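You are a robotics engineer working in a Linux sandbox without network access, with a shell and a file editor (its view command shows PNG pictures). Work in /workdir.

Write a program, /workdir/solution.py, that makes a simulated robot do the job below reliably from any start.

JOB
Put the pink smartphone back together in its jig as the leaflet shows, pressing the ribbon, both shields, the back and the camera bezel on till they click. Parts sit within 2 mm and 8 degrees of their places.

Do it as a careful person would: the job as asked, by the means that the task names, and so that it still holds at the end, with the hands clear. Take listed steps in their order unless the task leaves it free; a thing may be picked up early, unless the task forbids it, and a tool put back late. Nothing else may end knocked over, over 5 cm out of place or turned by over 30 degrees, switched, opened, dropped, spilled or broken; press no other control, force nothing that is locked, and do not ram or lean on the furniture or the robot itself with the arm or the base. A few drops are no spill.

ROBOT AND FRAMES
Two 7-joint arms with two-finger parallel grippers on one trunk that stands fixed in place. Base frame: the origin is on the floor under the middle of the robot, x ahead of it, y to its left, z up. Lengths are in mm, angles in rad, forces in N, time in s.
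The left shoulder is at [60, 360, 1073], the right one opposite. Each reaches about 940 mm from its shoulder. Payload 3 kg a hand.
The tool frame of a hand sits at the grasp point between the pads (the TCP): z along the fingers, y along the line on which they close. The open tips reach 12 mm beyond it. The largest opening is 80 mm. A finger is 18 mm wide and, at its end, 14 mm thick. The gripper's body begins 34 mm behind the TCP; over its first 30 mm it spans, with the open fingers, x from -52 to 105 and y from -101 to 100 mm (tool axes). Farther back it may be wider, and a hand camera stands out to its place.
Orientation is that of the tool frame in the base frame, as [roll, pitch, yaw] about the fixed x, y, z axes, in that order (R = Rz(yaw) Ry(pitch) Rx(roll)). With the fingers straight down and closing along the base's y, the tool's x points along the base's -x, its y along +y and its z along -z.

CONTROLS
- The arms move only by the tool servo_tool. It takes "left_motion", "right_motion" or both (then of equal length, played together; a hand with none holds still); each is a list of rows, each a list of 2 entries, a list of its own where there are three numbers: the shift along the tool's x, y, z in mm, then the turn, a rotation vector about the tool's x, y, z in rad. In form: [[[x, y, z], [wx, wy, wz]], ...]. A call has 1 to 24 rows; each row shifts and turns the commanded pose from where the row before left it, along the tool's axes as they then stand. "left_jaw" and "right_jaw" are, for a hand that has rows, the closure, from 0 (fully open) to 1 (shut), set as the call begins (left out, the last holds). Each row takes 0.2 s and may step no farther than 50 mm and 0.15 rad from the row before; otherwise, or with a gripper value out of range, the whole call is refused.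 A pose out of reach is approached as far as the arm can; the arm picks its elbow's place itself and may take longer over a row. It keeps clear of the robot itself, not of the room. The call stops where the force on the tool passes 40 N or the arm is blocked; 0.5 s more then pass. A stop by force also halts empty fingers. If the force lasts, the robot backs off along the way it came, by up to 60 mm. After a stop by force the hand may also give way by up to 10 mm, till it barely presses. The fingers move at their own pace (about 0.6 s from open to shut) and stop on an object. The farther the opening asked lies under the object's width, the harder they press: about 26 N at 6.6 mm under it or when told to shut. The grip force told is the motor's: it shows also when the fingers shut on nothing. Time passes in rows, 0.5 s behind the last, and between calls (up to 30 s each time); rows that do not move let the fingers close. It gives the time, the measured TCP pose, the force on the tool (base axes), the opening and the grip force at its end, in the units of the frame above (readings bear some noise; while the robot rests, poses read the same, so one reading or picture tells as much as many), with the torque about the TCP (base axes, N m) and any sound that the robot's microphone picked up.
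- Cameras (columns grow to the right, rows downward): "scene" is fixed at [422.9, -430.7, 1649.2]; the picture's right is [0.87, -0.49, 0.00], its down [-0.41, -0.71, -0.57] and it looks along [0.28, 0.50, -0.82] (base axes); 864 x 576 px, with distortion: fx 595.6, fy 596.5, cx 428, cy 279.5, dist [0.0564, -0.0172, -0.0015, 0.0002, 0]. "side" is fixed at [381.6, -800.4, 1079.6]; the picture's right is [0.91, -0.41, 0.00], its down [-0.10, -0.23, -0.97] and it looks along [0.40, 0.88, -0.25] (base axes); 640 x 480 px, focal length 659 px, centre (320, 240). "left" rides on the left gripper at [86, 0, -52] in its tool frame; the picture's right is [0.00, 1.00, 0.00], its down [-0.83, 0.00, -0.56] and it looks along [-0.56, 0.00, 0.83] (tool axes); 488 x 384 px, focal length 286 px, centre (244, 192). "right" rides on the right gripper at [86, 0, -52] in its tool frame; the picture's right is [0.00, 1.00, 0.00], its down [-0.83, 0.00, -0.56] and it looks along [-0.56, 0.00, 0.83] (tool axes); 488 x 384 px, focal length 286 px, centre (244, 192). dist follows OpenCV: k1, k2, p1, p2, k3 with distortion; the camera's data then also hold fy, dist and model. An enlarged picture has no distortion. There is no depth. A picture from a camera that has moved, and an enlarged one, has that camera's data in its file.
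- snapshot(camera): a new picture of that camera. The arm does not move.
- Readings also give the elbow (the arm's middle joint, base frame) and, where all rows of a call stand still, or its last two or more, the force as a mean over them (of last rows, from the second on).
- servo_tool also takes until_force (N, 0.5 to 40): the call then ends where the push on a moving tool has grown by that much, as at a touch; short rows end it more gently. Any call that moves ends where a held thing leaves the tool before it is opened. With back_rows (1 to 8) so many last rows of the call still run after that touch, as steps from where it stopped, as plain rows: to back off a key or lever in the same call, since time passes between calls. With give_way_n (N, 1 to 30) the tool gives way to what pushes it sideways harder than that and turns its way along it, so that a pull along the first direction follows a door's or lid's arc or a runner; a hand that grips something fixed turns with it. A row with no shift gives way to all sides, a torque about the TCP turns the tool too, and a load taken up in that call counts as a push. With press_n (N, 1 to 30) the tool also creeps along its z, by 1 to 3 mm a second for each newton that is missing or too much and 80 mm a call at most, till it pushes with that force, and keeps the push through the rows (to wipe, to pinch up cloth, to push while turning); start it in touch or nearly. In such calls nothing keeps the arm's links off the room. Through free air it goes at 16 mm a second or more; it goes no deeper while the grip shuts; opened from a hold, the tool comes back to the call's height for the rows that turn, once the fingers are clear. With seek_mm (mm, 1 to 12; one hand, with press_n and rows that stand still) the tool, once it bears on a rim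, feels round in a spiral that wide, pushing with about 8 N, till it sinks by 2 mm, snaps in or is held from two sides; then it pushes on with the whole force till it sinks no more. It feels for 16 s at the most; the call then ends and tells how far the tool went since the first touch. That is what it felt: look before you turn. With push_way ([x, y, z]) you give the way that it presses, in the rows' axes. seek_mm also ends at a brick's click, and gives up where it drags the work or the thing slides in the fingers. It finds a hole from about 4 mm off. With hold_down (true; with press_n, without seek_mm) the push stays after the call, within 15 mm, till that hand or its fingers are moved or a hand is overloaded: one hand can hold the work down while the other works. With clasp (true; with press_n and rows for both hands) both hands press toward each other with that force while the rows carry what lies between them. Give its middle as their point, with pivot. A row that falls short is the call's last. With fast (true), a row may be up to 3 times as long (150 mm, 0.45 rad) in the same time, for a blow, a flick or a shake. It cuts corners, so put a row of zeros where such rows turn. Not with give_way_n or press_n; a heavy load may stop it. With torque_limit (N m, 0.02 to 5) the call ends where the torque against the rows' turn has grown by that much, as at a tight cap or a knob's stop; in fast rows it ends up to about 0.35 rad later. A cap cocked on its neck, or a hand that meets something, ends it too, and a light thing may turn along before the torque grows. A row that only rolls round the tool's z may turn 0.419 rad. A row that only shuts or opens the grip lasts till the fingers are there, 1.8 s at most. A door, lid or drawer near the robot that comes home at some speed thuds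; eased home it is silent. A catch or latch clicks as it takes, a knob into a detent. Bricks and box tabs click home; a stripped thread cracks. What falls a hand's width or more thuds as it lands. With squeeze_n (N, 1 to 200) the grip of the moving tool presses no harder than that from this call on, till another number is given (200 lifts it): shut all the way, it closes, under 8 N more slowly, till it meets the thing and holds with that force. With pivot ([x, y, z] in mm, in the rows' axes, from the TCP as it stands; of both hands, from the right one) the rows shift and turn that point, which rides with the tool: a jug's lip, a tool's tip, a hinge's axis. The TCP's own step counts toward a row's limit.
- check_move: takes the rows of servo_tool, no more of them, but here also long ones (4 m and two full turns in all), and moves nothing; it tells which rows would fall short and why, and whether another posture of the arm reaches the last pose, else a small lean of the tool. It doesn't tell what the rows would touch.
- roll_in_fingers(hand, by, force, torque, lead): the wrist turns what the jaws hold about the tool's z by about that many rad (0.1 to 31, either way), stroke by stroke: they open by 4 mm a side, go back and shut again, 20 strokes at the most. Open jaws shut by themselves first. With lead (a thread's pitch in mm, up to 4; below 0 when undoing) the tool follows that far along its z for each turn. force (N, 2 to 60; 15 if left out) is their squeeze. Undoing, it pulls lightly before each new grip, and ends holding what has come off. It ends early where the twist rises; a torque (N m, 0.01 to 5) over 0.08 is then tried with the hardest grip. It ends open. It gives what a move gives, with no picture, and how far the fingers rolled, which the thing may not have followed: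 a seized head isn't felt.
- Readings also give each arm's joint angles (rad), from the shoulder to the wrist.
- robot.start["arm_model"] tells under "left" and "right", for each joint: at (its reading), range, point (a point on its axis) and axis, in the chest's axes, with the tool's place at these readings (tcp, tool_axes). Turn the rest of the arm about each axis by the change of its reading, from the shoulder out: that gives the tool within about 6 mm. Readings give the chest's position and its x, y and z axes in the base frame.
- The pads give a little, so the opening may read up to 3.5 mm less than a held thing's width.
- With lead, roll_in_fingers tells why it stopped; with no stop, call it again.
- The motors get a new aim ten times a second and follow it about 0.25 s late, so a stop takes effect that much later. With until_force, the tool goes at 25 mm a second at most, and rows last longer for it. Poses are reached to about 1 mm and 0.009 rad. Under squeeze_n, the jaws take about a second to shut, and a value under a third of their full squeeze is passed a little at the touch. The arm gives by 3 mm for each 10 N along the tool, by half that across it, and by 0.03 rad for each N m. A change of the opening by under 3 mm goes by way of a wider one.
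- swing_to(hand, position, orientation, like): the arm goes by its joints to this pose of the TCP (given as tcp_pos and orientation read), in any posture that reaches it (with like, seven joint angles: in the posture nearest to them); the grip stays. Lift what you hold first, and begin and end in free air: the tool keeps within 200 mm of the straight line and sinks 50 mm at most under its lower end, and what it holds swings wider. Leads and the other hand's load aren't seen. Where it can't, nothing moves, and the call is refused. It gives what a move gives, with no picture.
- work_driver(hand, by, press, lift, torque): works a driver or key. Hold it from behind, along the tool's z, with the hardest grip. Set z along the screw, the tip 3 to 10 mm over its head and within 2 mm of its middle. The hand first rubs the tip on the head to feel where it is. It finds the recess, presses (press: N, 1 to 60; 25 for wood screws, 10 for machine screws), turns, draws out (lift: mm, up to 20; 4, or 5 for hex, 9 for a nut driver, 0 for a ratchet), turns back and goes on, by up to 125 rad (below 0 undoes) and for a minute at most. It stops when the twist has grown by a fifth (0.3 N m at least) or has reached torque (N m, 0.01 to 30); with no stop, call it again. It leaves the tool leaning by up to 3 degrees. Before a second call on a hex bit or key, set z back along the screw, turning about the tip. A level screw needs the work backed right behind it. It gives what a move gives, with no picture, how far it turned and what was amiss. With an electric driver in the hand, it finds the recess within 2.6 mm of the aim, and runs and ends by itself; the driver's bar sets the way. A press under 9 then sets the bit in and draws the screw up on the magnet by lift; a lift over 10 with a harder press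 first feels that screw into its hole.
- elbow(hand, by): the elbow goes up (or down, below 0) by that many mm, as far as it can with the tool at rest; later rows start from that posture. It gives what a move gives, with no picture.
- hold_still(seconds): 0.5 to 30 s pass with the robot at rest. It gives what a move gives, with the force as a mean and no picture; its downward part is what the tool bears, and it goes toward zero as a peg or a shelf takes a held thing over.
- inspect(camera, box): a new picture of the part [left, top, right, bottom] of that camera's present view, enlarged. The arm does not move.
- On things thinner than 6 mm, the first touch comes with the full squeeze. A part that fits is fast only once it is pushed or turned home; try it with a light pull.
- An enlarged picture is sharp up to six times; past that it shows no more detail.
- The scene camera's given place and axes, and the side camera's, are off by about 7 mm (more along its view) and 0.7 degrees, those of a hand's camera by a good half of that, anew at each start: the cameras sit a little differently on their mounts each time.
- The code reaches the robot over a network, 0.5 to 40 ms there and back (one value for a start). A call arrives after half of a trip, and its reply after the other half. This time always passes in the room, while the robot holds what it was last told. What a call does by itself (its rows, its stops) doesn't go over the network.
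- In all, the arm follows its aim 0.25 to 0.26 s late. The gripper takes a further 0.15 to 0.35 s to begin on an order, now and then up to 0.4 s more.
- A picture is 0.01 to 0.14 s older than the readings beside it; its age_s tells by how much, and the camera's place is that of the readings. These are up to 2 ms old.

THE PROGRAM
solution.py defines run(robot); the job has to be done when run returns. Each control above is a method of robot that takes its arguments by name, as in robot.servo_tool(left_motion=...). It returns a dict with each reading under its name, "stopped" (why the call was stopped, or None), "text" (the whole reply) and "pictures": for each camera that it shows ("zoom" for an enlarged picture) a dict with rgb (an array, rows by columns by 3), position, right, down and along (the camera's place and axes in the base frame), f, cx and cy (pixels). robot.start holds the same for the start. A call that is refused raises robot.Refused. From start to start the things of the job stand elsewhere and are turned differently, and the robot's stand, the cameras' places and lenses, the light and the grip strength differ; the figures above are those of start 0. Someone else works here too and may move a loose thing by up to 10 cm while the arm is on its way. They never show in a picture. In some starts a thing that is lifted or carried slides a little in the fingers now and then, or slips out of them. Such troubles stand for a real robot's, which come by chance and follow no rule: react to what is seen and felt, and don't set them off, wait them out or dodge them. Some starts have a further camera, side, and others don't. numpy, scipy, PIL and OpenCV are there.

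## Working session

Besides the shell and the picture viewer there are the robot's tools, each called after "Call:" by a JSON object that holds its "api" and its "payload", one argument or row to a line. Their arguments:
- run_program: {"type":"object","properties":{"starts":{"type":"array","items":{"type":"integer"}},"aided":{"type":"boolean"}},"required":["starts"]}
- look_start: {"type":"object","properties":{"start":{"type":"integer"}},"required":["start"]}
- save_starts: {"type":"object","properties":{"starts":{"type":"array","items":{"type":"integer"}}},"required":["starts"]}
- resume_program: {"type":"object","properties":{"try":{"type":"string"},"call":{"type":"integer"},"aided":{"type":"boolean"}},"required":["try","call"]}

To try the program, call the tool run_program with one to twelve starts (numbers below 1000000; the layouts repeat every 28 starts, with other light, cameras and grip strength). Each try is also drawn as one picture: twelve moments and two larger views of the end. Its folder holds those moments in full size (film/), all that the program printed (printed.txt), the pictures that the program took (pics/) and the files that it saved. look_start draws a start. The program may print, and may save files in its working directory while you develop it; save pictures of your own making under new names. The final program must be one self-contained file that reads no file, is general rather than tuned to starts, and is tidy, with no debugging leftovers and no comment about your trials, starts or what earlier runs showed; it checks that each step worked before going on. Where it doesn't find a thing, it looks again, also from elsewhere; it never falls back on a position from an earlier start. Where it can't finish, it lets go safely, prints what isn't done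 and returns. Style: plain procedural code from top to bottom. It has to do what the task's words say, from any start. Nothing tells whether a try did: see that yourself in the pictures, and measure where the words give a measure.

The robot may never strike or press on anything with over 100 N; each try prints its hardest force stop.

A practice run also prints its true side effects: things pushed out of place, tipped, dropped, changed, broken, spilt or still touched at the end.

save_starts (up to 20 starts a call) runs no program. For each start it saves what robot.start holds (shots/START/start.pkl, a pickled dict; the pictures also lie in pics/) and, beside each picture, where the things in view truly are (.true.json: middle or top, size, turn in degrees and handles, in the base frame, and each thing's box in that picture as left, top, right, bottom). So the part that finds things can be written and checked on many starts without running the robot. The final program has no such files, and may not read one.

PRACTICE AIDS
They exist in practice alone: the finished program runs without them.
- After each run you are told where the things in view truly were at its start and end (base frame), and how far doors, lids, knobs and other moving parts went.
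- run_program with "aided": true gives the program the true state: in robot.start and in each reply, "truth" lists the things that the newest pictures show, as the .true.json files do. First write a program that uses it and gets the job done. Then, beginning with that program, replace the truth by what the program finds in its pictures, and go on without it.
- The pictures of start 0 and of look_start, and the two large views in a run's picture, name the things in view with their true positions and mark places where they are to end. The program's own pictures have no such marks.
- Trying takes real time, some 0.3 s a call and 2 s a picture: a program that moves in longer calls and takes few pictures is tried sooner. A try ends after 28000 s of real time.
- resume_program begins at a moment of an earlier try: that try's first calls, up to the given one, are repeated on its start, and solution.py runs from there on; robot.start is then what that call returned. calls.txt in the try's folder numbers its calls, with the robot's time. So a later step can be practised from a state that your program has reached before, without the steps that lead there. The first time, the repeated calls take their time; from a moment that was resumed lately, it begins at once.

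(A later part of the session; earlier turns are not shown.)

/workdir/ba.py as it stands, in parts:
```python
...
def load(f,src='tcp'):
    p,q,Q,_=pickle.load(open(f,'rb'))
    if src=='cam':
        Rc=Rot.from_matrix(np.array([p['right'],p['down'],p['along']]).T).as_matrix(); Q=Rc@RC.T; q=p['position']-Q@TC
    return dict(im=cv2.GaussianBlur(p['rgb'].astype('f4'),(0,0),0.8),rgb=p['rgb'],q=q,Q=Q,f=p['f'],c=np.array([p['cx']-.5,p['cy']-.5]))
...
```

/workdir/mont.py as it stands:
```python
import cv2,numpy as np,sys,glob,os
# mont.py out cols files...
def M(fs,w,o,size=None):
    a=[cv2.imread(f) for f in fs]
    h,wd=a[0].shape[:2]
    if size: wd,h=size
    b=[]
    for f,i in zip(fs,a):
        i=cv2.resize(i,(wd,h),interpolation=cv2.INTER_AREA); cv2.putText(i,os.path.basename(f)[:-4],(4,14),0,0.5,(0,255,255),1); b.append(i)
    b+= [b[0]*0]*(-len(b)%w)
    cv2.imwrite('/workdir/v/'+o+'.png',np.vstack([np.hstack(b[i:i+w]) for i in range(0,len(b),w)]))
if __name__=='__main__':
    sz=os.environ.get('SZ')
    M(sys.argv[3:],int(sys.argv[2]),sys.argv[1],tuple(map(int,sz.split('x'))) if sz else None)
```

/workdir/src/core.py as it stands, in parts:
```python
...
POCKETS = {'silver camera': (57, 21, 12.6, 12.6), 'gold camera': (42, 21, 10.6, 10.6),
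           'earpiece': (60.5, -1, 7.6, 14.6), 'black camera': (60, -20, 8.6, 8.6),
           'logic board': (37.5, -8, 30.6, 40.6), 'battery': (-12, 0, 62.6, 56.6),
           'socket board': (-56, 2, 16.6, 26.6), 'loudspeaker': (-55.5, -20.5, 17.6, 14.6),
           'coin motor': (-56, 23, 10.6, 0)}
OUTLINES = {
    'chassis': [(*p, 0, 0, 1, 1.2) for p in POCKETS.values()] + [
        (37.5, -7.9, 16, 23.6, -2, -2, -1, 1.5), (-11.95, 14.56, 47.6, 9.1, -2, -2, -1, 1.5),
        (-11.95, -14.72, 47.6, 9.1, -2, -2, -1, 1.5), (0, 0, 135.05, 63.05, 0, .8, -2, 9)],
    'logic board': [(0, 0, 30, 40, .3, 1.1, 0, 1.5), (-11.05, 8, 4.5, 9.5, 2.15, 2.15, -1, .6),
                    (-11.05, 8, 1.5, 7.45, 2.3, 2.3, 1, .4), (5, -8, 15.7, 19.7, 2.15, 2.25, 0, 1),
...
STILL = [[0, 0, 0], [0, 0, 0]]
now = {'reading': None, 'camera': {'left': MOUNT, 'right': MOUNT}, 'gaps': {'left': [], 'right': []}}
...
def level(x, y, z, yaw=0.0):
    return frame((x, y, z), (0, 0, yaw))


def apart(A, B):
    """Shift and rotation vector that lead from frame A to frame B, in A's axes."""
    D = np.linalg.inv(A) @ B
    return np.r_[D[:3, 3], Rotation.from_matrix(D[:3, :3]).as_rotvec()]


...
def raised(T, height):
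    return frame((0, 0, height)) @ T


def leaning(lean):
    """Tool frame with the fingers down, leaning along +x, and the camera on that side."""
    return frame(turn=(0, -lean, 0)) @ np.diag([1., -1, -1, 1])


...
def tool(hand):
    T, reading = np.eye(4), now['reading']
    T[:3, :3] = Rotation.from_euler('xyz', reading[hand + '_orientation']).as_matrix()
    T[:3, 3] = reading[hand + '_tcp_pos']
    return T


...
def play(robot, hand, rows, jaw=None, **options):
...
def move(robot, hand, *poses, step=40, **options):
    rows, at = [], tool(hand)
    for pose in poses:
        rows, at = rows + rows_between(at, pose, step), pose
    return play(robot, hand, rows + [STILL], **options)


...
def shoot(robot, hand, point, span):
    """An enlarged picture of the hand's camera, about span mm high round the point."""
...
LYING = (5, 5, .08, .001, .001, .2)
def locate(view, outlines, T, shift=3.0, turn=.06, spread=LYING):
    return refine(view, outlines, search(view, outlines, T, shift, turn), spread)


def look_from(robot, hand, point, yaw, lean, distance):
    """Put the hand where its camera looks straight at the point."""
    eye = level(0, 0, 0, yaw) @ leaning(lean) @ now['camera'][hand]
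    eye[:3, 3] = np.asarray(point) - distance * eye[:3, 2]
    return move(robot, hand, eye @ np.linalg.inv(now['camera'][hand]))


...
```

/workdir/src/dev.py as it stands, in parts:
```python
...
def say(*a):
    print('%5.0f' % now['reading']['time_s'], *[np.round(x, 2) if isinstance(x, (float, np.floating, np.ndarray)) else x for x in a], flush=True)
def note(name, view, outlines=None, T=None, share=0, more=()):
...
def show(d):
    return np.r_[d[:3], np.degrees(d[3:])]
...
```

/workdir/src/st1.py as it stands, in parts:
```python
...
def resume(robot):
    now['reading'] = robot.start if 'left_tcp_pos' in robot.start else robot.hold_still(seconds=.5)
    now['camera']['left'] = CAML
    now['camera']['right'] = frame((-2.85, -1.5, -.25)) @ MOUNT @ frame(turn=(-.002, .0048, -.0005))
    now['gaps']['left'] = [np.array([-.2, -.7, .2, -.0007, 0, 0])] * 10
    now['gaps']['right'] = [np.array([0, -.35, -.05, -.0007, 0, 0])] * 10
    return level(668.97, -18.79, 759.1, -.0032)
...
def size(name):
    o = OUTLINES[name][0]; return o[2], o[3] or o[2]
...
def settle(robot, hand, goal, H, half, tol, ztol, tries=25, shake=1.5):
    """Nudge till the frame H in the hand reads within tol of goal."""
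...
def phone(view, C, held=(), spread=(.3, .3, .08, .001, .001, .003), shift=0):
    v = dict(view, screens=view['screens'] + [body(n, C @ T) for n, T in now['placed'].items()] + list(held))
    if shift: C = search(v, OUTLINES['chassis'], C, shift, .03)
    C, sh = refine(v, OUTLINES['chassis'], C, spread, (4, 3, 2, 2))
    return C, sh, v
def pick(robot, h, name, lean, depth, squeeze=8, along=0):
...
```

View /workdir/start0/pics/000_scene.png

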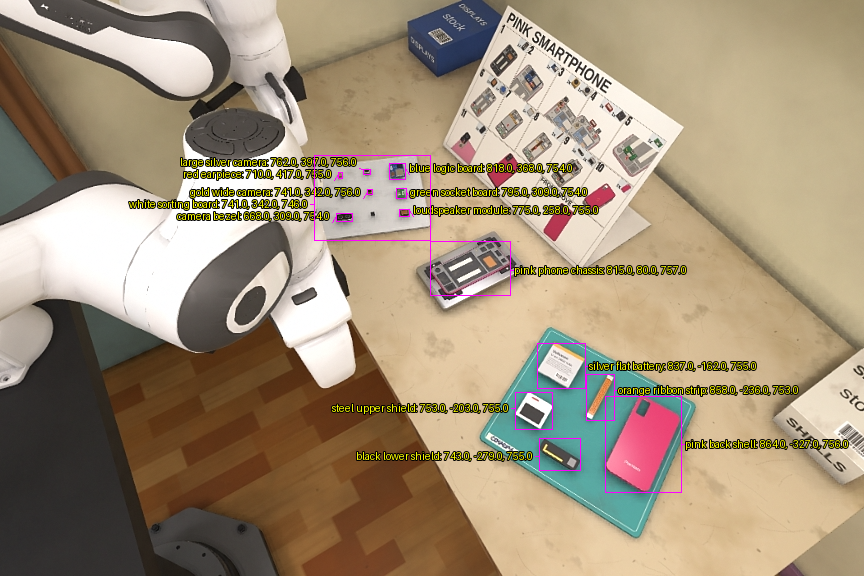

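View /workdir/v/a.png

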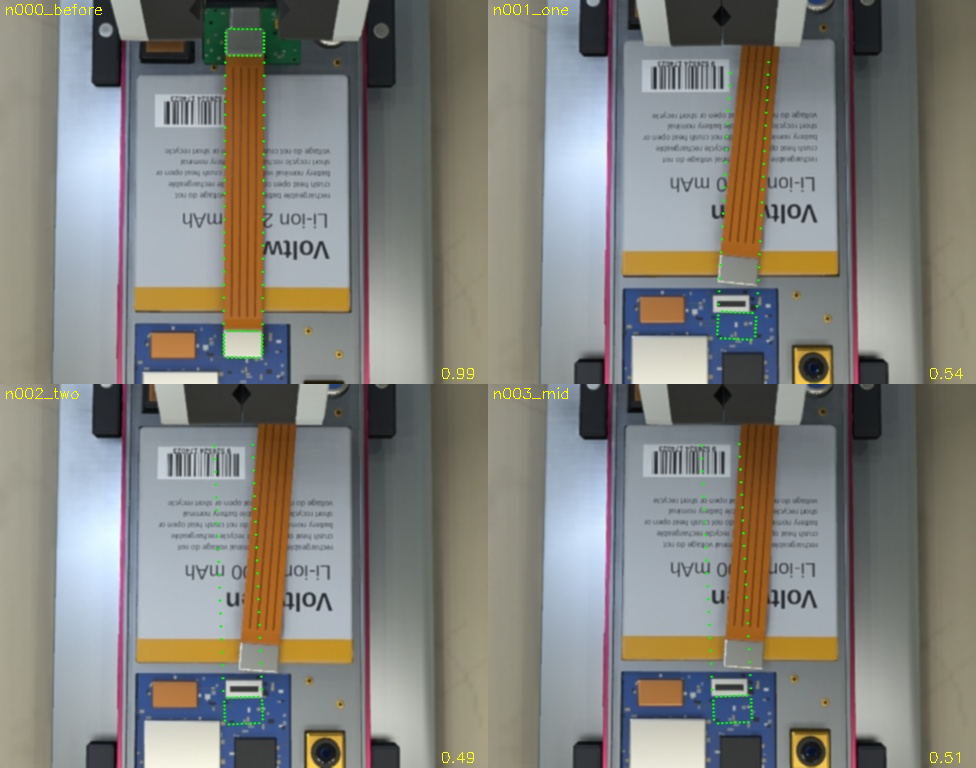

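```bash
cd /workdir && ls runs/005_start0/pics | head -40; tail -30 runs/021_start1/calls.txt | cut -c1-220
```

```text
000_left.json
000_left.png
000_right.json
000_right.png
000_scene.json
000_scene.png
000_side.json
000_side.png
004_right.json
004_right.png
005_zoom.json
005_zoom.png
006_zoom.json
006_zoom.png
007_zoom.json
007_zoom.png
008_zoom.json
008_zoom.png
009_zoom.json
009_zoom.png
010_zoom.json
010_zoom.png
011_zoom.json
011_zoom.png
012_zoom.json
012_zoom.png
441 510.9 s servo_tool
442 512.6 s servo_tool
443 514.4 s servo_tool
444 516.0 s servo_tool
445 517.8 s servo_tool
446 519.5 s servo_tool
447 521.2 s servo_tool
448 522.5 s servo_tool
449 523.8 s servo_tool
450 523.8 s inspect
451 525.6 s servo_tool
452 526.9 s servo_tool
453 528.6 s servo_tool
454 530.3 s servo_tool
455 532.0 s servo_tool
456 533.7 s servo_tool
457 534.8 s servo_tool
458 536.0 s servo_tool
459 537.3 s servo_tool
460 538.6 s servo_tool
461 538.6 s inspect
462 540.4 s servo_tool
463 541.7 s servo_tool
464 543.4 s servo_tool
465 545.1 s servo_tool
466 546.8 s servo_tool
467 548.5 s servo_tool
468 549.8 s servo_tool
469 551.1 s servo_tool
470 551.1 s inspect
```

```bash
cd /workdir && cat > src/e8.py <<'EOF'
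def push(robot, h, G, depth, step=1.0, top=32, jaw=0):
    move(robot, h, raised(tool(h), 10), raised(G, 15), jaw=jaw); move(robot, h, raised(G, 4), step=3)
    settle(robot, h, raised(G, 4), np.eye(4), (0, 0), .6, .7)
    down = tool(h)[:3, :3].T @ [0, 0, -1.]; gone = 0
    while gone < depth:
        r = play(robot, h, [[(down * step).tolist(), [0, 0, 0]], STILL, STILL]); gone += step
        say('push', gone, tool(h)[:3, 3] - G[:3, 3], r[h + '_mean force'], r[h + '_wrist_torque'], r.get('heard'), r['stopped'])
        if r[h + '_mean force'][2] > top or r['stopped']: break
    for k in range(4):
        r = play(robot, h, [[(-down * (gone + 4) / 4).tolist(), [0, 0, 0]], STILL, STILL])
        say('back', tool(h)[:3, 3] - G[:3, 3], r[h + '_mean force'], r.get('heard'), r['stopped'])
    move(robot, h, raised(tool(h), 25))
def see(robot, h, name, C, goal, tag, yaws=(0, -1.2), span=100):
    vs = []
    for yaw in yaws:
        look_from(robot, h, (C @ goal)[:3, 3], yaw, .3 if yaw else .55, 135)
        v = shoot(robot, h, (C @ goal)[:3, 3], span); C2, sh, _ = phone(v, C, (), LYING, 3)
        T, s = locate(v, OUTLINES[name], C2 @ goal, 3, .05, (2, 2, 2, .01, .1, .1)); note(tag, v, OUTLINES[name], T, s); say(tag, C2[:3, 3], sh, show(apart(C2 @ goal, T)), s)
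def run(robot):
    resume(robot); h = 'right'; C = level(669.4, -19.3, 759.15, -.004)
    for n in POCKETS: now['placed'][n] = level(*POCKETS[n][:2], -2)
    name = 'ribbon'; goal = level(-12.5, 0, 1.7)
    see(robot, h, name, C, goal, 'before', (0, 1.4))
    push(robot, h, C @ level(-12.5, 0, 2 + 12) @ leaning(0), 22)
    see(robot, h, name, C, goal, 'after', (0, 1.4))
EOF
cat src/core.py src/dev.py src/st1.py src/e8.py > solution.py
```

```text
(no output)
```

Call:
{"api": "resume_program", "payload": {
  "try": "020_start1",
  "call": 437,
  "aided": true
}}

```text
start 1: the program ran to its end; ended at 549 s after 36 calls; force stops 0; side effects: pr jig was pushed out of place; picture: runs/022_start1/film.png
truly, at the start (base frame, mm): blue logic board middle [756.0, 283.0, 754.0], turned -90.0 degrees; green socket board middle [755.0, 219.0, 754.0], turned -90.0 degrees; loudspeaker module middle [755.0, 165.0, 755.0], turned -90.0 degrees; large silver camera middle [694.0, 289.0, 756.0], turned -90.0 degrees; gold wide camera middle [694.0, 231.0, 756.0], turned -90.0 degrees; small black camera middle [693.0, 173.0, 755.0], turned -90.0 degrees; red earpiece middle [638.0, 290.0, 755.0], turned -90.0 degrees; coin motor middle [638.0, 231.0, 755.0], turned -90.0 degrees; silver flat battery middle [811.0, -158.0, 755.0], turned -91.0 degrees; orange ribbon strip middle [795.0, -234.0, 753.0], turned -91.0 degrees; steel upper shield middle [717.0, -156.0, 755.0], turned -91.0 degrees; black lower shield middle [674.0, -219.0, 755.0], turned -91.0 degrees; pink back shell middle [760.0, -317.0, 756.0], turned -91.0 degrees; camera bezel middle [637.0, 174.0, 754.0], turned -90.0 degrees; white sorting board middle [694.0, 231.0, 746.0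], turned -90.0 degrees; teal sorting board middle [751.0, -235.0, 748.0], turned -91.0 degrees
truly, at the end (base frame, mm): blue logic board middle [707.0, -28.0, 758.0], turned -90.0 degrees; green socket board middle [615.0, -17.0, 759.0], turned -90.0 degrees; loudspeaker module middle [614.0, -40.0, 759.0], turned -91.0 degrees; large silver camera middle [726.0, 2.0, 760.0], turned -90.0 degrees; gold wide camera middle [711.0, 1.0, 760.0], turned -90.0 degrees; small black camera middle [729.0, -39.0, 759.0], turned -90.0 degrees; red earpiece middle [730.0, -20.0, 759.0], turned -90.0 degrees; coin motor middle [613.0, 4.0, 759.0], turned -102.0 degrees; silver flat battery middle [657.0, -20.0, 759.0], turned -90.0 degrees; orange ribbon strip middle [657.0, -20.0, 762.0], turned -90.0 degrees; steel upper shield middle [717.0, -156.0, 755.0], turned -91.0 degrees; black lower shield middle [674.0, -219.0, 755.0], turned -91.0 degrees; pink back shell middle [760.0, -317.0, 756.0], turned -91.0 degrees; camera bezel middle [637.0, 174.0, 754.0], turned -90.0 degrees; pink phone chassis middle [669.0, -19.0, 757.0], turned -90.0 degrees; aluminium phone jig middle [669.0, -19.0, 749.0], turned -90.0 degrees
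  508 before [669.35 -19.3  759.15] 0.82 [ 0.67  0.12  1.85 -0.01  2.76 -0.21] 0.95
  511 before [669.7  -18.93 759.18] 0.91 [ 0.41 -0.5   0.44 -0.15 -0.15  0.15] 0.97
  519 push 1.0 [-0.    0.35  2.85] [0.35, -0.16, 0.06] [-0.01, 0.0, 0.01] None None
  520 push 2.0 [0.1  0.45 2.65] [-0.15, -0.02, 1.87] [0.01, 0.02, 0.01] None None
  521 push 3.0 [0.1  0.45 2.35] [-1.02, -0.71, 4.22] [0.0, 0.04, 0.02] snap None
  522 push 4.0 [0.1  0.45 2.35] [-0.95, -1.11, 4.36] [0.02, 0.02, 0.01] None None
  523 push 5.0 [-0.    0.85  2.35] [-1.88, -1.07, 6.74] [0.03, 0.1, 0.01] None None
  524 push 6.0 [-0.    0.85  2.35] [-2.59, -1.47, 8.64] [0.02, 0.05, 0.01] None None
  526 push 7.0 [-0.    0.85  2.25] [-3.27, -2.12, 11.19] [-0.05, 0.14, 0.02] None None
  527 push 8.0 [-0.    0.85  2.25] [-2.47, -1.06, 12.18] [-0.01, 0.16, -0.01] None None
  528 push 9.0 [-0.    0.85  2.15] [-3.74, -1.53, 13.73] [-0.01, 0.15, 0.02] None None
  529 push 10.0 [0.1  0.85 2.15] [-4.18, -2.04, 15.89] [-0.02, 0.17, 0.0] None None
  530 push 11.0 [0.1  0.85 2.05] [-4.94, -2.18, 17.84] [-0.05, 0.22, 0.02] None None
  531 push 12.0 [0.1  0.85 2.05] [-4.86, -2.38, 18.33] [0.0, 0.23, 0.02] None None
  532 push 13.0 [0.1  0.85 2.05] [-4.14, -3.31, 21.68] [-0.04, 0.19, 0.02] None None
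  533 push 14.0 [0.1  0.85 2.05] [-4.08, -3.68, 21.12] [-0.01, 0.22, 0.01] None None
  534 push 15.0 [0.1  0.85 1.95] [-5.8, -4.78, 25.25] [-0.02, 0.31, 0.03] None None
  536 push 16.0 [0.1  0.85 1.95] [-6.3, -5.06, 27.24] [-0.05, 0.35, 0.02] None None
  537 push 17.0 [0.1  0.85 1.85] [-7.0, -5.86, 29.38] [-0.06, 0.31, 0.01] None None
  538 push 18.0 [0.1  0.95 1.85] [-6.85, -5.61, 29.29] [-0.1, 0.3, 0.07] None None
  539 push 19.0 [0.2  0.95 1.85] [-11.71, -8.3, 32.98] [-0.1, 0.36, 0.02] None None
  540 back [0.2  0.95 1.95] [-6.55, -3.6, 22.58] None None
  541 back [0.2  0.95 2.25] [-2.29, -1.14, 12.3] None None
  542 back [-0.2  -0.05  2.55] [0.07, 0.38, 1.6] pop None
  543 back [-0.2   0.35  8.05] [-0.17, 0.02, 0.11] None None
  546 after [669.32 -19.72 759.16] 0.79 [ 0.78 -0.28  1.02 -0.    2.05 -0.26] 1.0
  549 after [669.51 -19.36 759.18] 0.93 [ 0.09 -0.42  2.08 -0.02  0.99 -0.22] 0.98
```

```bash
cd /workdir && grep -A3 -i "socket" runs/019_start1/printed.txt; cat runs/020_start1/printed.txt | head -20; SZ=488x384 python3 mont.py a 3 runs/022_start1/n*.jpg runs/019_start1/n*aftersocket*.jpg runs/019_start1/n*aftercoin*.jpg
```

```text
  304 pick socket board 0 [ 0.47  0.37 -0.06] w 26.1 4.2 moved [-0.06 -0.07  0.01  0.03  0.02 -0.15] Hy -0.06 0.79
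  320  hover 10 [ 0.34  0.06  3.96  0.02  0.11 -0.01] slip [-0.02 -0.01  0.3 ] dC [ 0.01  0.01 -0.01 -0.02] 0.83 1.0 0.5
  324  AFTER socket board [ 0.1  -0.02  0.11] 0.85 free [-0.02 -0.02 -0.15 -0.08  0.51  0.11] 0.84 0.96
  334 pick loudspeaker 1 [-0.2  -0.18  0.05] w 13.7 5.9 moved [-0.28 -0.24  0.01  0.01  0.01  0.19] Hy 0.14 0.9
  350  hover 11 [0.08 0.31 3.06 0.24 0.12 0.33] slip [0.02 0.   0.08] dC [ 0.14  0.15 -0.01 -0.02] 0.62 1.0 -0.4
  354  AFTER loudspeaker [ 0.04 -0.21 -0.82] 0.67 free [ 0.25 -0.21  0.26 -0.14 -0.29 -0.91] 0.67 1.0
  474 touch [ 0.28 -1.14  0.28] [-0.5, -0.1, 0.2] stopped in row 4 (right hand): the force on the tool changed by as much as was asked; the commanded pose now lies on the row's line, as far along as the tool got
  475 drag [-0.85  0.54 -1.3 ] [-0.1, -0.3, 2.3] None []
  477  AFTER gold camera [-0.46 -0.08  2.15] 0.79 free [-0.42  0.15  0.    2.49 -0.29  0.28] 0.83 1.0
  486 pick ribbon 1 [-0.41 -0.04 -0.16] w 9.1 18.6 moved [-0.24 -0.24  0.01 -0.    0.02  0.01] Hy 0.27 0.75
  500  hover 8 [-0.57  0.27  2.02  0.2   0.53 -0.01] slip [-0.1   0.05  0.59] dC [ 0.4   0.05 -0.01  0.06] 0.89 0.92 2.0
  503  hover 2 [ 0.37  0.13  1.96  0.08 -0.   -0.03] slip [ 0.4   0.03 -0.25] dC [-0.06  0.    0.04  0.  ] 0.82 0.91 3.2
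  506  AFTER ribbon [-0.43  0.04 -0.28] 0.78 free [-0.77  0.06  0.56  0.02  2.18 -0.26] 0.96 0.79
  511 press 26.5 0 5 z -0.54 [0.5, 0.5, 1.3] stopped in row 5 (right hand): the force on the tool changed by as much as was asked; the commanded pose now lies on the row's line, as far along as the tool got ["stopped in row 5 (right hand): the force on the tool changed by as much as was asked; the commanded pose now lies on the row's line, as far along as the tool got"]
  517 press 26.5 0 12 z -0.47 [-0.2, -0.3, 1.1] stopped in row 10 (right hand): the force on the tool changed by as much as was asked; the commanded pose now lies on the row's line, as far along as the tool got ["stopped in row 10 (right hand): the force on the tool changed by as much as was asked; the commanded pose now lies on the row's line, as far along as the tool got"]
  524 press 26.5 0 25 z -0.37 [-3.2, -2.2, 15.2] None []
  530 press -51.5 0 5 z -1.9 [0.5, 0.3, 0.4] stopped in row 6 (right hand): the force on the tool changed by as much as was asked; the commanded pose now lies on the row's line, as far along as the tool got ["stopped in row 6 (right hand): the force on the tool changed by as much as was asked; the commanded pose now lies on the row's line, as far along as the tool got"]
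  536 press -51.5 0 12 z -2.2 [-0.8, -0.6, 1.2] stopped in row 8 (right hand): the force on the tool changed by as much as was asked; the commanded pose now lies on the row's line, as far along as the tool got ["stopped in row 8 (right hand): the force on the tool changed by as much as was asked; the commanded pose now lies on the row's line, as far along as the tool got"]
  543 press -51.5 0 25 z -1.37 [-3.1, -4.5, 20.3] None []
  545  AFTER ribbon [ 5.79  0.93 -0.78] 0.63 free [ 6.26  0.95  0.17 -0.21 -1.55 -0.72] 0.7 0.17
[[0.9999935323850284, 0.003595723397178253, -7.720986947731355e-05, 669.7594782239885], [-0.003595726592395167, 0.999993534502023, -4.128467183289366e-05, -19.106249630253522], [7.706092201660428e-05, 4.1562030400406963e-05, 0.999999996167106, 759.1831278694738], [0.0, 0.0, 0.0, 1.0]]
```

View /workdir/v/a.png

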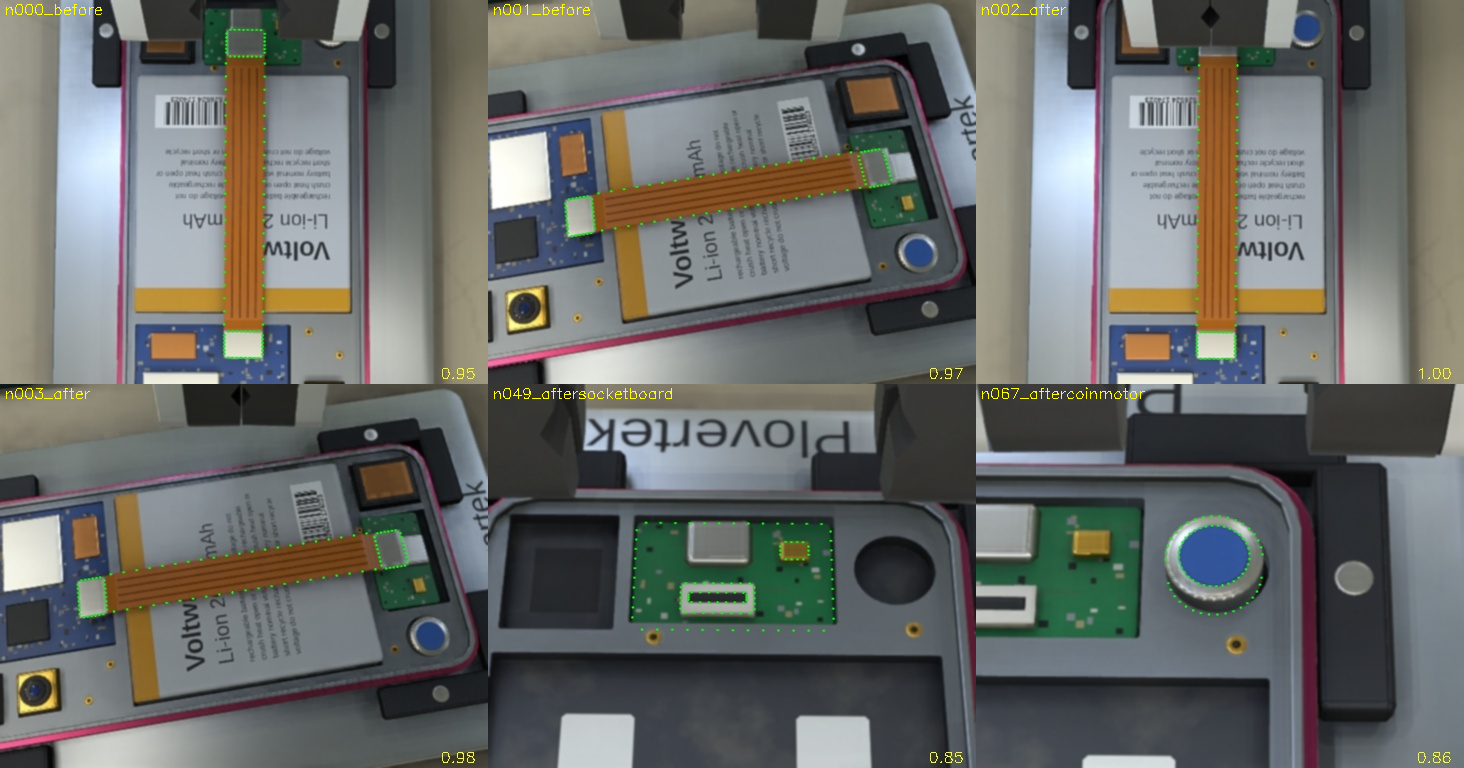

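```bash
cd /workdir && ls runs/019_start1/n*batt*.jpg runs/020_start1/n*.jpg; SZ=488x384 python3 mont.py a 3 runs/019_start1/n*chbatt*.jpg runs/019_start1/n*afterbatt*.jpg runs/020_start1/n*chribbon*.jpg runs/020_start1/n*hoverribbon*.jpg runs/020_start1/n*afterribbon*.jpg; tail -8 runs/019_start1/printed.txt | cut -c1-200
```

```text
runs/019_start1/n068_seebattery.jpg
runs/019_start1/n069_shutbattery.jpg
runs/019_start1/n070_chbattery.jpg
runs/019_start1/n071_hoverbattery.jpg
runs/019_start1/n072_hovercbattery.jpg
runs/019_start1/n073_afterbattery.jpg
runs/020_start1/n000_aftergoldcamera.jpg
runs/020_start1/n001_seeribbon.jpg
runs/020_start1/n002_shutribbon.jpg
runs/020_start1/n003_chribbon.jpg
runs/020_start1/n004_hoverribbon.jpg
runs/020_start1/n005_hovercribbon.jpg
runs/020_start1/n006_hoverribbon.jpg
runs/020_start1/n007_hovercribbon.jpg
runs/020_start1/n008_afterribbon.jpg
runs/020_start1/n009_afterribbon.jpg
  402  hover 23 [ 0.74  0.23  2.75 -0.02  0.5   0.15] slip [-0.03  0.    0.31] dC [-0.13  0.03  0.01  0.01] 1.0 0.93 -0.3
  414  hover 12 [ 0.17  0.21  3.26 -0.19  0.24  0.13] slip [-0.    0.    0.24] dC [ 0.2   0.02 -0.01 -0.01] 1.0 0.94 0.2
  433  hover 18 [ 0.45  0.26  3.   -0.18  0.4   0.12] slip [-0.01  0.    0.15] dC [-0.03 -0.03  0.    0.02] 1.0 0.94 0.2
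  436  AFTER coin motor [-0.43 -0.34 -5.73] 0.86 free [-0.58 -0.37 -0.23 -0.35 -0.16 -5.73] 0.88 0.97
  456 pick battery 4 [-0.18 -0.24 -0.57] w 55.0 9.5 moved [-0.11 -0.4   0.03 -0.01  0.04  0.12] Hy 0.06 0.98
  467  hover 6 [-0.    0.01  3.77 -0.02  0.22 -0.05] slip [ 0.04 -0.04 -0.03] dC [-0.04 -0.17  0.03  0.06] 0.99 0.99 -1.0
  471  AFTER battery [-0.24 -0.01 -0.13] 0.93 free [-0.37 -0.01 -0.23 -0.13  0.02 -0.1 ] 0.93 0.82
[[0.9999920280725381, 0.003992644041619177, -5.0842170033999554e-05, 669.0228516253777], [-0.003992641149127581, 0.9999920277596449, 5.6866559122275525e-05, -19.053424079318], [5.106881263644698e-05, 
```

View /workdir/v/a.png

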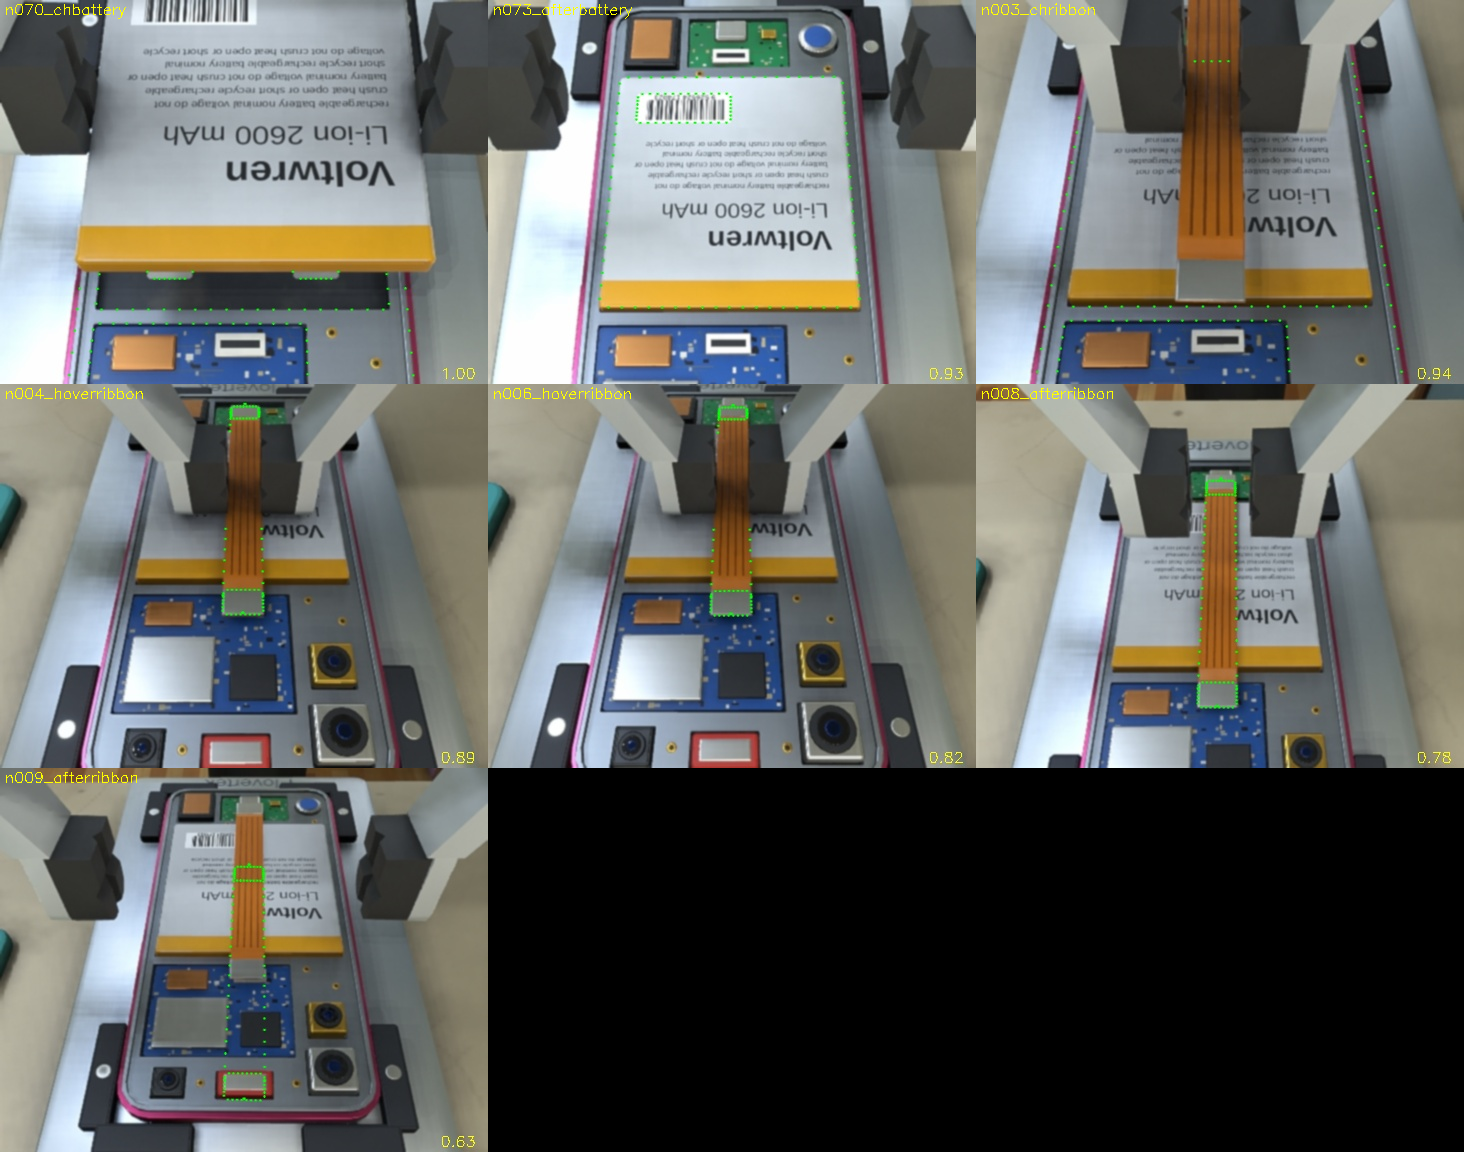

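```bash
cd /workdir && sed -n 405,440p runs/020_start1/calls.txt; ls runs/012_start1/*.jpg runs/012_start1/pics | head -70 | tr '\n' ' '
```

```text
405 465.7 s inspect
406 467.6 s servo_tool
407 469.3 s servo_tool
408 470.4 s servo_tool
409 472.1 s servo_tool
410 473.5 s servo_tool
411 475.0 s servo_tool
412 476.9 s servo_tool
413 476.9 s inspect
414 480.6 s servo_tool
415 480.6 s inspect
416 482.4 s servo_tool
417 483.3 s servo_tool
418 486.4 s servo_tool
419 486.4 s inspect
420 488.2 s servo_tool
421 490.5 s servo_tool
422 490.5 s inspect
423 492.2 s servo_tool
424 493.3 s servo_tool
425 494.4 s servo_tool
426 495.3 s servo_tool
427 496.4 s servo_tool
428 497.4 s servo_tool
429 498.5 s servo_tool
430 499.4 s servo_tool
431 500.5 s servo_tool
432 500.5 s inspect
433 501.5 s servo_tool
434 502.6 s servo_tool
435 502.6 s inspect
436 504.3 s servo_tool
437 506.0 s servo_tool
438 506.0 s inspect
439 508.2 s servo_tool
440 509.7 s servo_tool
runs/012_start1/pics: 000_left.json 000_left.png 000_right.json 000_right.png 000_scene.json 000_scene.png 000_side.json 000_side.png 009_zoom.json 009_zoom.png 010_zoom.json 010_zoom.png 012_zoom.json 012_zoom.png 013_zoom.json 013_zoom.png 016_zoom.json 016_zoom.png 017_zoom.json 017_zoom.png 019_zoom.json 019_zoom.png 020_zoom.json 020_zoom.png 023_zoom.json 023_zoom.png 024_zoom.json 024_zoom.png 026_zoom.json 026_zoom.png 027_zoom.json 027_zoom.png 029_zoom.json 029_zoom.png 030_zoom.json 030_zoom.png 033_zoom.json 033_zoom.png 034_zoom.json 034_zoom.png 036_zoom.json 036_zoom.png 037_zoom.json 037_zoom.png 042_zoom.json 042_zoom.png 043_zoom.json 043_zoom.png 046_zoom.json 046_zoom.png 047_zoom.json 047_zoom.png 051_zoom.json 051_zoom.png 054_zoom.json 054_zoom.png 057_zoom.json 057_zoom.png 059_zoom.json 059_zoom.png 062_zoom.json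 062_zoom.png 064_zoom.json 064_zoom.png 066_zoom.json 066_zoom.png 069_zoom.json 069_zoom.png 071_zoom.json ls: cannot access 'runs/012_start1/*.jpg': No such file or directory
```

```bash
cd /workdir && cat > src/e9.py <<'EOF'
def run(robot):
    C = resume(robot)
    move(robot, 'left', raised(tool('left'), 60), level(560, 350, 950, .8) @ leaning(0))
    for name, depth, lean in (('ribbon', -1, .1), ('upper shield', .7, .2), ('lower shield', .7, .2), ('back', .7, .2), ('bezel', .3, .2)):
        h, o, s = ('right', 'left', 1) if name != 'bezel' else ('left', 'right', -1)
        if name == 'bezel':
            move(robot, 'right', level(560, -350, 950, -.8) @ leaning(0))
            move(robot, 'left', level(560, 350, 1000, .8) @ leaning(0), level(620, 200, 850) @ leaning(.2))
        elif name == 'ribbon': move(robot, h, level(650, -250, 850) @ leaning(.25))
        H = pick(robot, h, name, lean, depth, 10)
        back = tool(h); P = np.array([600, -s * 120, 930.])
        move(robot, h, raised(tool(h), 60), level(*P) @ np.linalg.inv(H))
        span = max(size(name)) * .85 + 5
        for k, (yaw, l) in enumerate(((s * 1.57, -.97), (s * 1.57, -1.45))):
            r = look_from(robot, o, P, yaw, l, 250)
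            v = shoot(robot, o, (tool(h) @ H)[:3, 3], span); v['screens'] = []; note('side' + name, v, OUTLINES[name], tool(h) @ H); say(name, r['stopped'], v['eye'][:3, 2:].T, (tool(h) @ H)[:3, 3], v['f'])
        move(robot, o, level(560, s * 350, 950, s * .8) @ leaning(0))
        move(robot, h, raised(back, 60), back); move(robot, h, raised(back, -19), step=4); play(robot, h, [STILL] * 4, jaw=min(80, size(name)[1] + 12)); move(robot, h, raised(tool(h), 30))
EOF
cat src/core.py src/dev.py src/st1.py src/e9.py > solution.py
```

```text
(no output)
```

Call:
{"api": "resume_program", "payload": {
  "try": "015_start1",
  "call": 28,
  "aided": true
}}

```text
start 1: the program ran to its end; ended at 200 s after 97 calls; force stops 0; side effects: pr jig was pushed out of place; picture: runs/023_start1/film.png
truly, at the start (base frame, mm): blue logic board middle [756.0, 283.0, 754.0], turned -90.0 degrees; green socket board middle [755.0, 219.0, 754.0], turned -90.0 degrees; loudspeaker module middle [755.0, 165.0, 755.0], turned -90.0 degrees; large silver camera middle [694.0, 289.0, 756.0], turned -90.0 degrees; gold wide camera middle [694.0, 231.0, 756.0], turned -90.0 degrees; small black camera middle [693.0, 173.0, 755.0], turned -90.0 degrees; red earpiece middle [638.0, 290.0, 755.0], turned -90.0 degrees; coin motor middle [638.0, 231.0, 755.0], turned -90.0 degrees; silver flat battery middle [811.0, -158.0, 755.0], turned -91.0 degrees; orange ribbon strip middle [795.0, -234.0, 753.0], turned -91.0 degrees; steel upper shield middle [717.0, -156.0, 755.0], turned -91.0 degrees; black lower shield middle [674.0, -219.0, 755.0], turned -91.0 degrees; pink back shell middle [760.0, -317.0, 756.0], turned -91.0 degrees; camera bezel middle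 [637.0, 174.0, 754.0], turned -90.0 degrees; white sorting board middle [694.0, 231.0, 746.0], turned -90.0 degrees; teal sorting board middle [751.0, -235.0, 748.0], turned -91.0 degrees
truly, at the end (base frame, mm): blue logic board middle [756.0, 283.0, 754.0], turned -90.0 degrees; green socket board middle [755.0, 219.0, 754.0], turned -90.0 degrees; loudspeaker module middle [755.0, 165.0, 755.0], turned -90.0 degrees; silver flat battery middle [811.0, -158.0, 755.0], turned -91.0 degrees; orange ribbon strip middle [796.0, -235.0, 753.0], turned -91.0 degrees; steel upper shield middle [679.0, -143.0, 748.0], turned -90.0 degrees; black lower shield middle [672.0, -220.0, 755.0], turned -91.0 degrees; pink back shell middle [761.0, -318.0, 756.0], turned -91.0 degrees; camera bezel middle [637.0, 172.0, 754.0], turned -90.0 degrees; white sorting board middle [694.0, 231.0, 746.0], turned -90.0 degrees; pink phone chassis middle [669.0, -19.0, 757.0], turned -90.0 degrees; aluminium phone jig middle [669.0, -19.0, 749.0], turned -90.0 degrees; teal sorting board middle [751.0, -235.0, 748.0], turned -91.0 degrees; smartphone leaflet middle [1073.0, 84.0, 873.0], turned -79.0 degrees
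   64 pick ribbon 2 [-0.12  0.59  0.05] w 9.3 14.7 moved [-0.57  0.44  0.02  0.    0.04 -0.01] Hy 0.08 0.85
   70 ribbon None [[  0.01  -1.    -0.  ]
 [600.83 129.94 930.94]] [ 602.62 -119.49  932.38] 1233.9
   72 ribbon None [[ -0.    -0.89   0.46]
 [598.11 102.14 816.59]] [ 602.52 -119.29  932.58] 1233.9
   89 pick upper shield 1 [-0.25  0.01  0.14] w 43.8 12.1 moved [-0.46 -0.27  0.05 -0.05  0.05  0.28] Hy 0.16 0.72
   95 upper shield None [[  0.    -1.    -0.  ]
 [598.56 129.27 930.83]] [ 600.26 -121.02  930.06] 1701.9
   96 upper shield None [[  0.    -0.89   0.46]
 [599.54 102.24 816.11]] [ 600.26 -120.62  930.06] 1701.9
  121 pick lower shield 4 [-0.53  0.33 -0.45] w 59.4 11.6 moved [-0.51 -0.96 -0.   -0.08 -0.01 -0.27] Hy 0.28 0.65
  128 lower shield None [[ -0.    -1.    -0.01]
 [600.38 130.32 931.32]] [ 599.2  -120.05  931.38] 1715.9
  129 lower shield None [[  0.01  -0.89   0.46]
 [599.8  102.1  815.38]] [ 599.2  -119.55  931.48] 1715.9
  148 pick back 3 [-0.23  0.1   0.16] w 65.4 10.9 moved [-0.03  0.16 -0.03 -0.    0.02  0.11] Hy 0.06 0.91
  156 back None [[ -0.01  -1.    -0.  ]
 [599.34 128.95 931.62]] [ 602.32 -122.37  933.75] 788.5
  157 back None [[  0.    -0.89   0.46]
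 [597.73 103.27 815.89]] [ 602.32 -122.27  933.75] 797.5
  182 pick bezel 2 [ 0.29  0.06 -0.25] w 16.0 10.0 moved [-0.15 -0.03  0.03 -0.    0.05  0.12] Hy -0.06 0.92
  188 bezel None [[  -0.      1.      0.  ]
 [ 599.36 -128.11  931.41]] [600.81 122.15 927.96] 1701.9
  190 bezel None [[  -0.01    0.89    0.46]
 [ 603.55 -103.23  814.53]] [600.81 122.05 927.96] 1701.9
```

```bash
cd /workdir && python3 - <<'EOF'
import glob,cv2,pickle,numpy as np
fs=sorted(glob.glob('runs/023_start1/n*side*.pkl'))
ims=[]
for f in fs:
    v,T,_=pickle.load(open(f,'rb')); im=cv2.imdecode(v['image'],1)[::-1,::-1]
    ims.append(cv2.resize(im,(732,576),interpolation=cv2.INTER_CUBIC)[130:450])
cv2.imwrite('v/a.png',np.vstack([np.hstack(ims[i:i+2]) for i in range(0,10,2)]))
EOF
```

```text
(no output)
```

View /workdir/v/a.png

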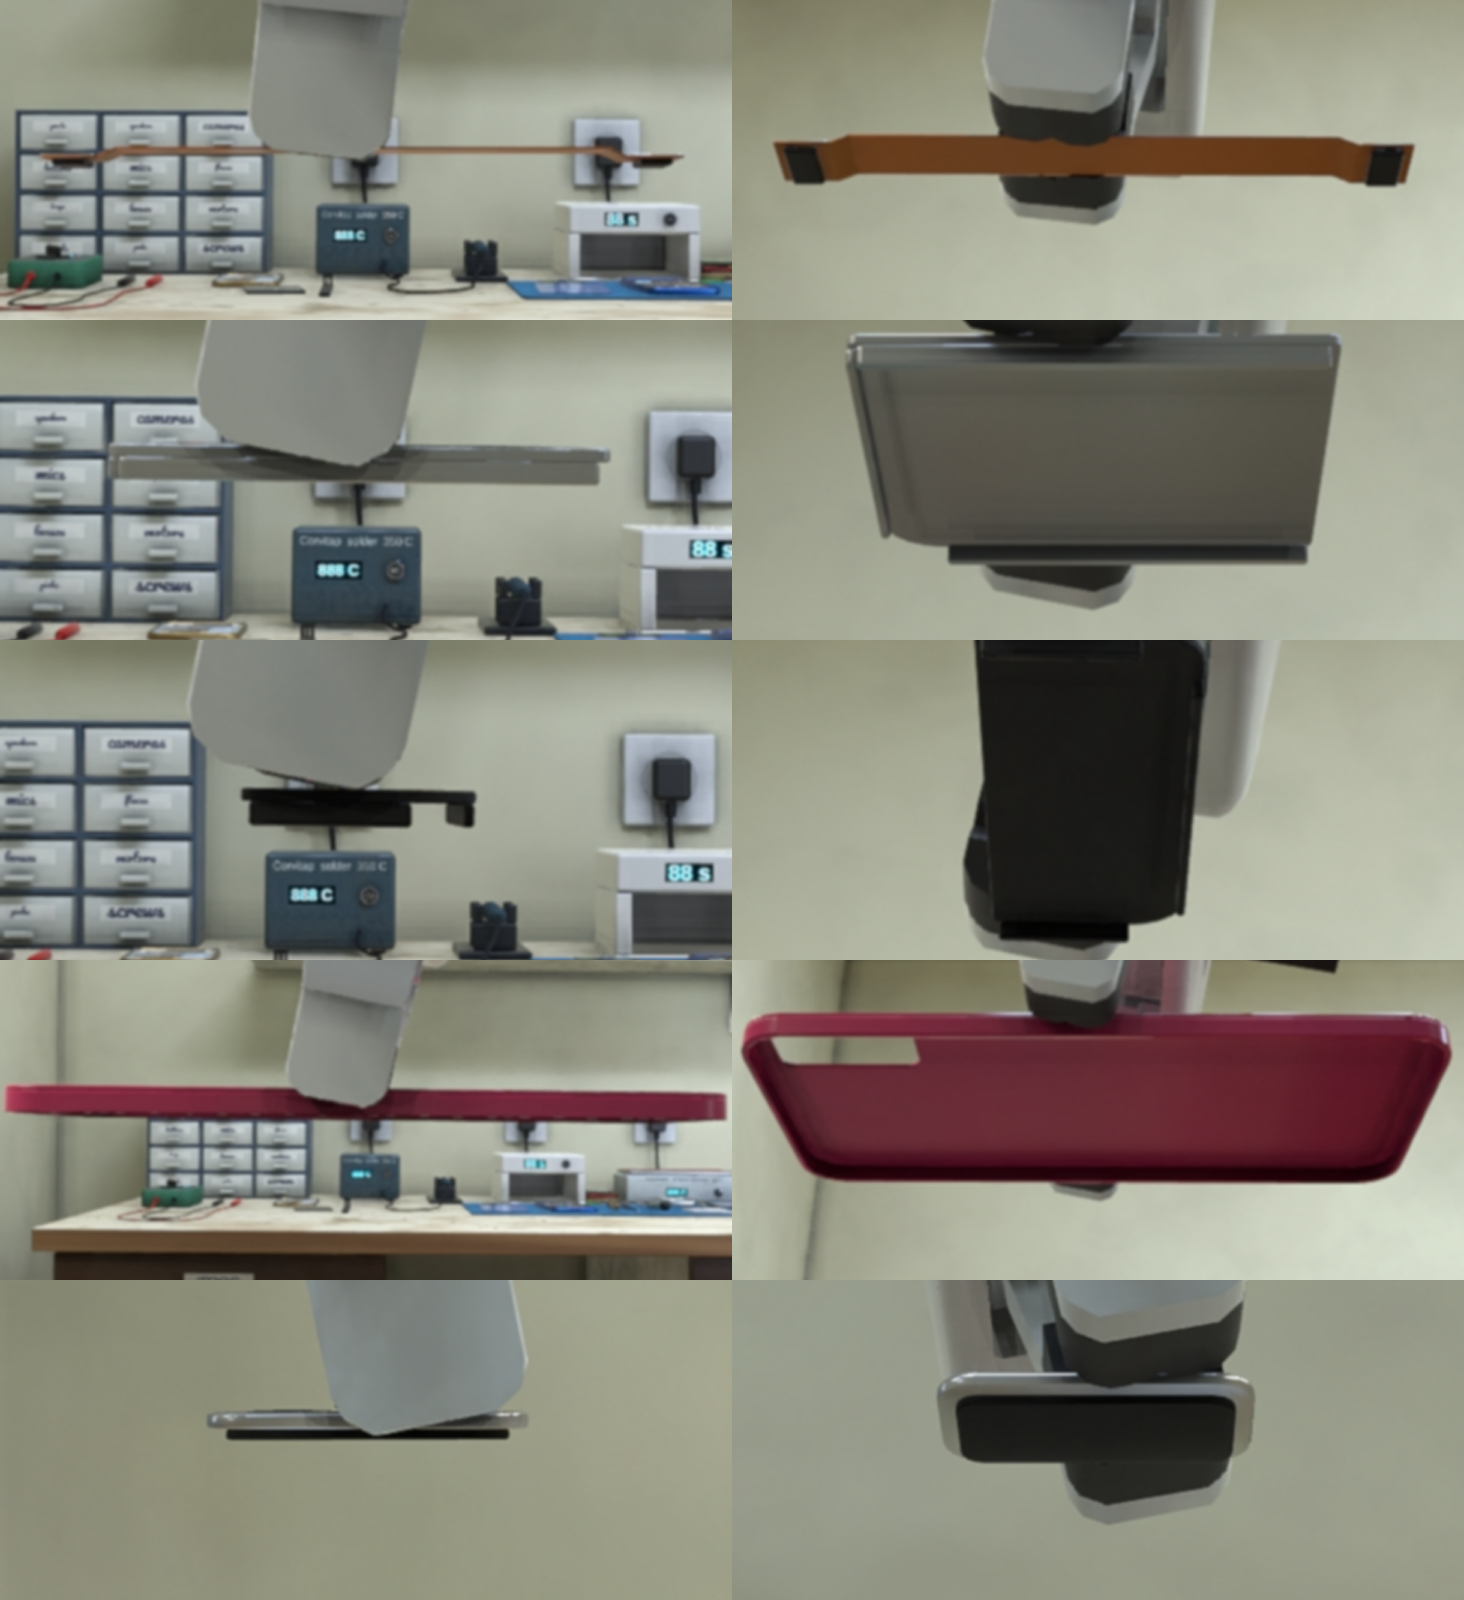

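```bash
cd /workdir && cat >> src/dev.py <<'EOF'
_play = play
def play(robot, hand, rows, jaw=None, **options):
    r = _play(robot, hand, rows, jaw, **options)
    if r.get('heard') or r['stopped']: say('   !', r.get('heard'), (r['stopped'] or '')[:150], tool(hand)[:3, 3], r[hand + '_grip_width'])
    return r
EOF
sed -n 28,85p runs/023_start1/calls.txt | tr '\n' ';'; SZ=488x384 python3 mont.py a 3 runs/023_start1/n*see*shield*.jpg runs/023_start1/n*shut*shield*.jpg runs/023_start1/n*shutback*.jpg runs/023_start1/n*shutbezel*.jpg; cat src/core.py src/dev.py src/st1.py src/e9.py > solution.py
```

```text
28 48.2 s servo_tool;29 51.3 s servo_tool;30 53.2 s servo_tool;31 55.3 s servo_tool;32 55.3 s inspect;33 57.2 s servo_tool;34 58.6 s servo_tool;35 60.0 s servo_tool;36 63.5 s servo_tool;37 63.5 s inspect;38 65.1 s servo_tool;39 67.6 s servo_tool;40 70.5 s servo_tool;41 70.5 s inspect;42 72.3 s servo_tool;43 72.3 s inspect;44 75.2 s servo_tool;45 77.7 s servo_tool;46 79.4 s servo_tool;47 80.9 s servo_tool;48 81.8 s servo_tool;49 83.5 s servo_tool;50 83.5 s inspect;51 85.4 s servo_tool;52 86.3 s servo_tool;53 89.4 s servo_tool;54 89.4 s inspect;55 91.3 s servo_tool;56 93.2 s servo_tool;57 94.7 s servo_tool;58 94.7 s inspect;59 96.2 s servo_tool;60 96.2 s inspect;61 99.8 s servo_tool;62 101.1 s servo_tool;63 106.4 s servo_tool;64 107.9 s servo_tool;65 109.6 s servo_tool;66 110.5 s servo_tool;67 112.2 s servo_tool;68 112.2 s inspect;69 114.1 s servo_tool;70 115.2 s servo_tool;71 116.1 s servo_tool;72 117.0 s servo_tool;73 118.0 s servo_tool;74 120.8 s servo_tool;75 120.9 s inspect;76 122.8 s servo_tool;77 124.7 s servo_tool;78 127.6 s servo_tool;79 127.6 s inspect;80 129.3 s servo_tool;81 129.3 s inspect;82 132.8 s servo_tool;83 134.8 s servo_tool;84 136.5 s servo_tool;85 138.0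 s servo_tool;
```

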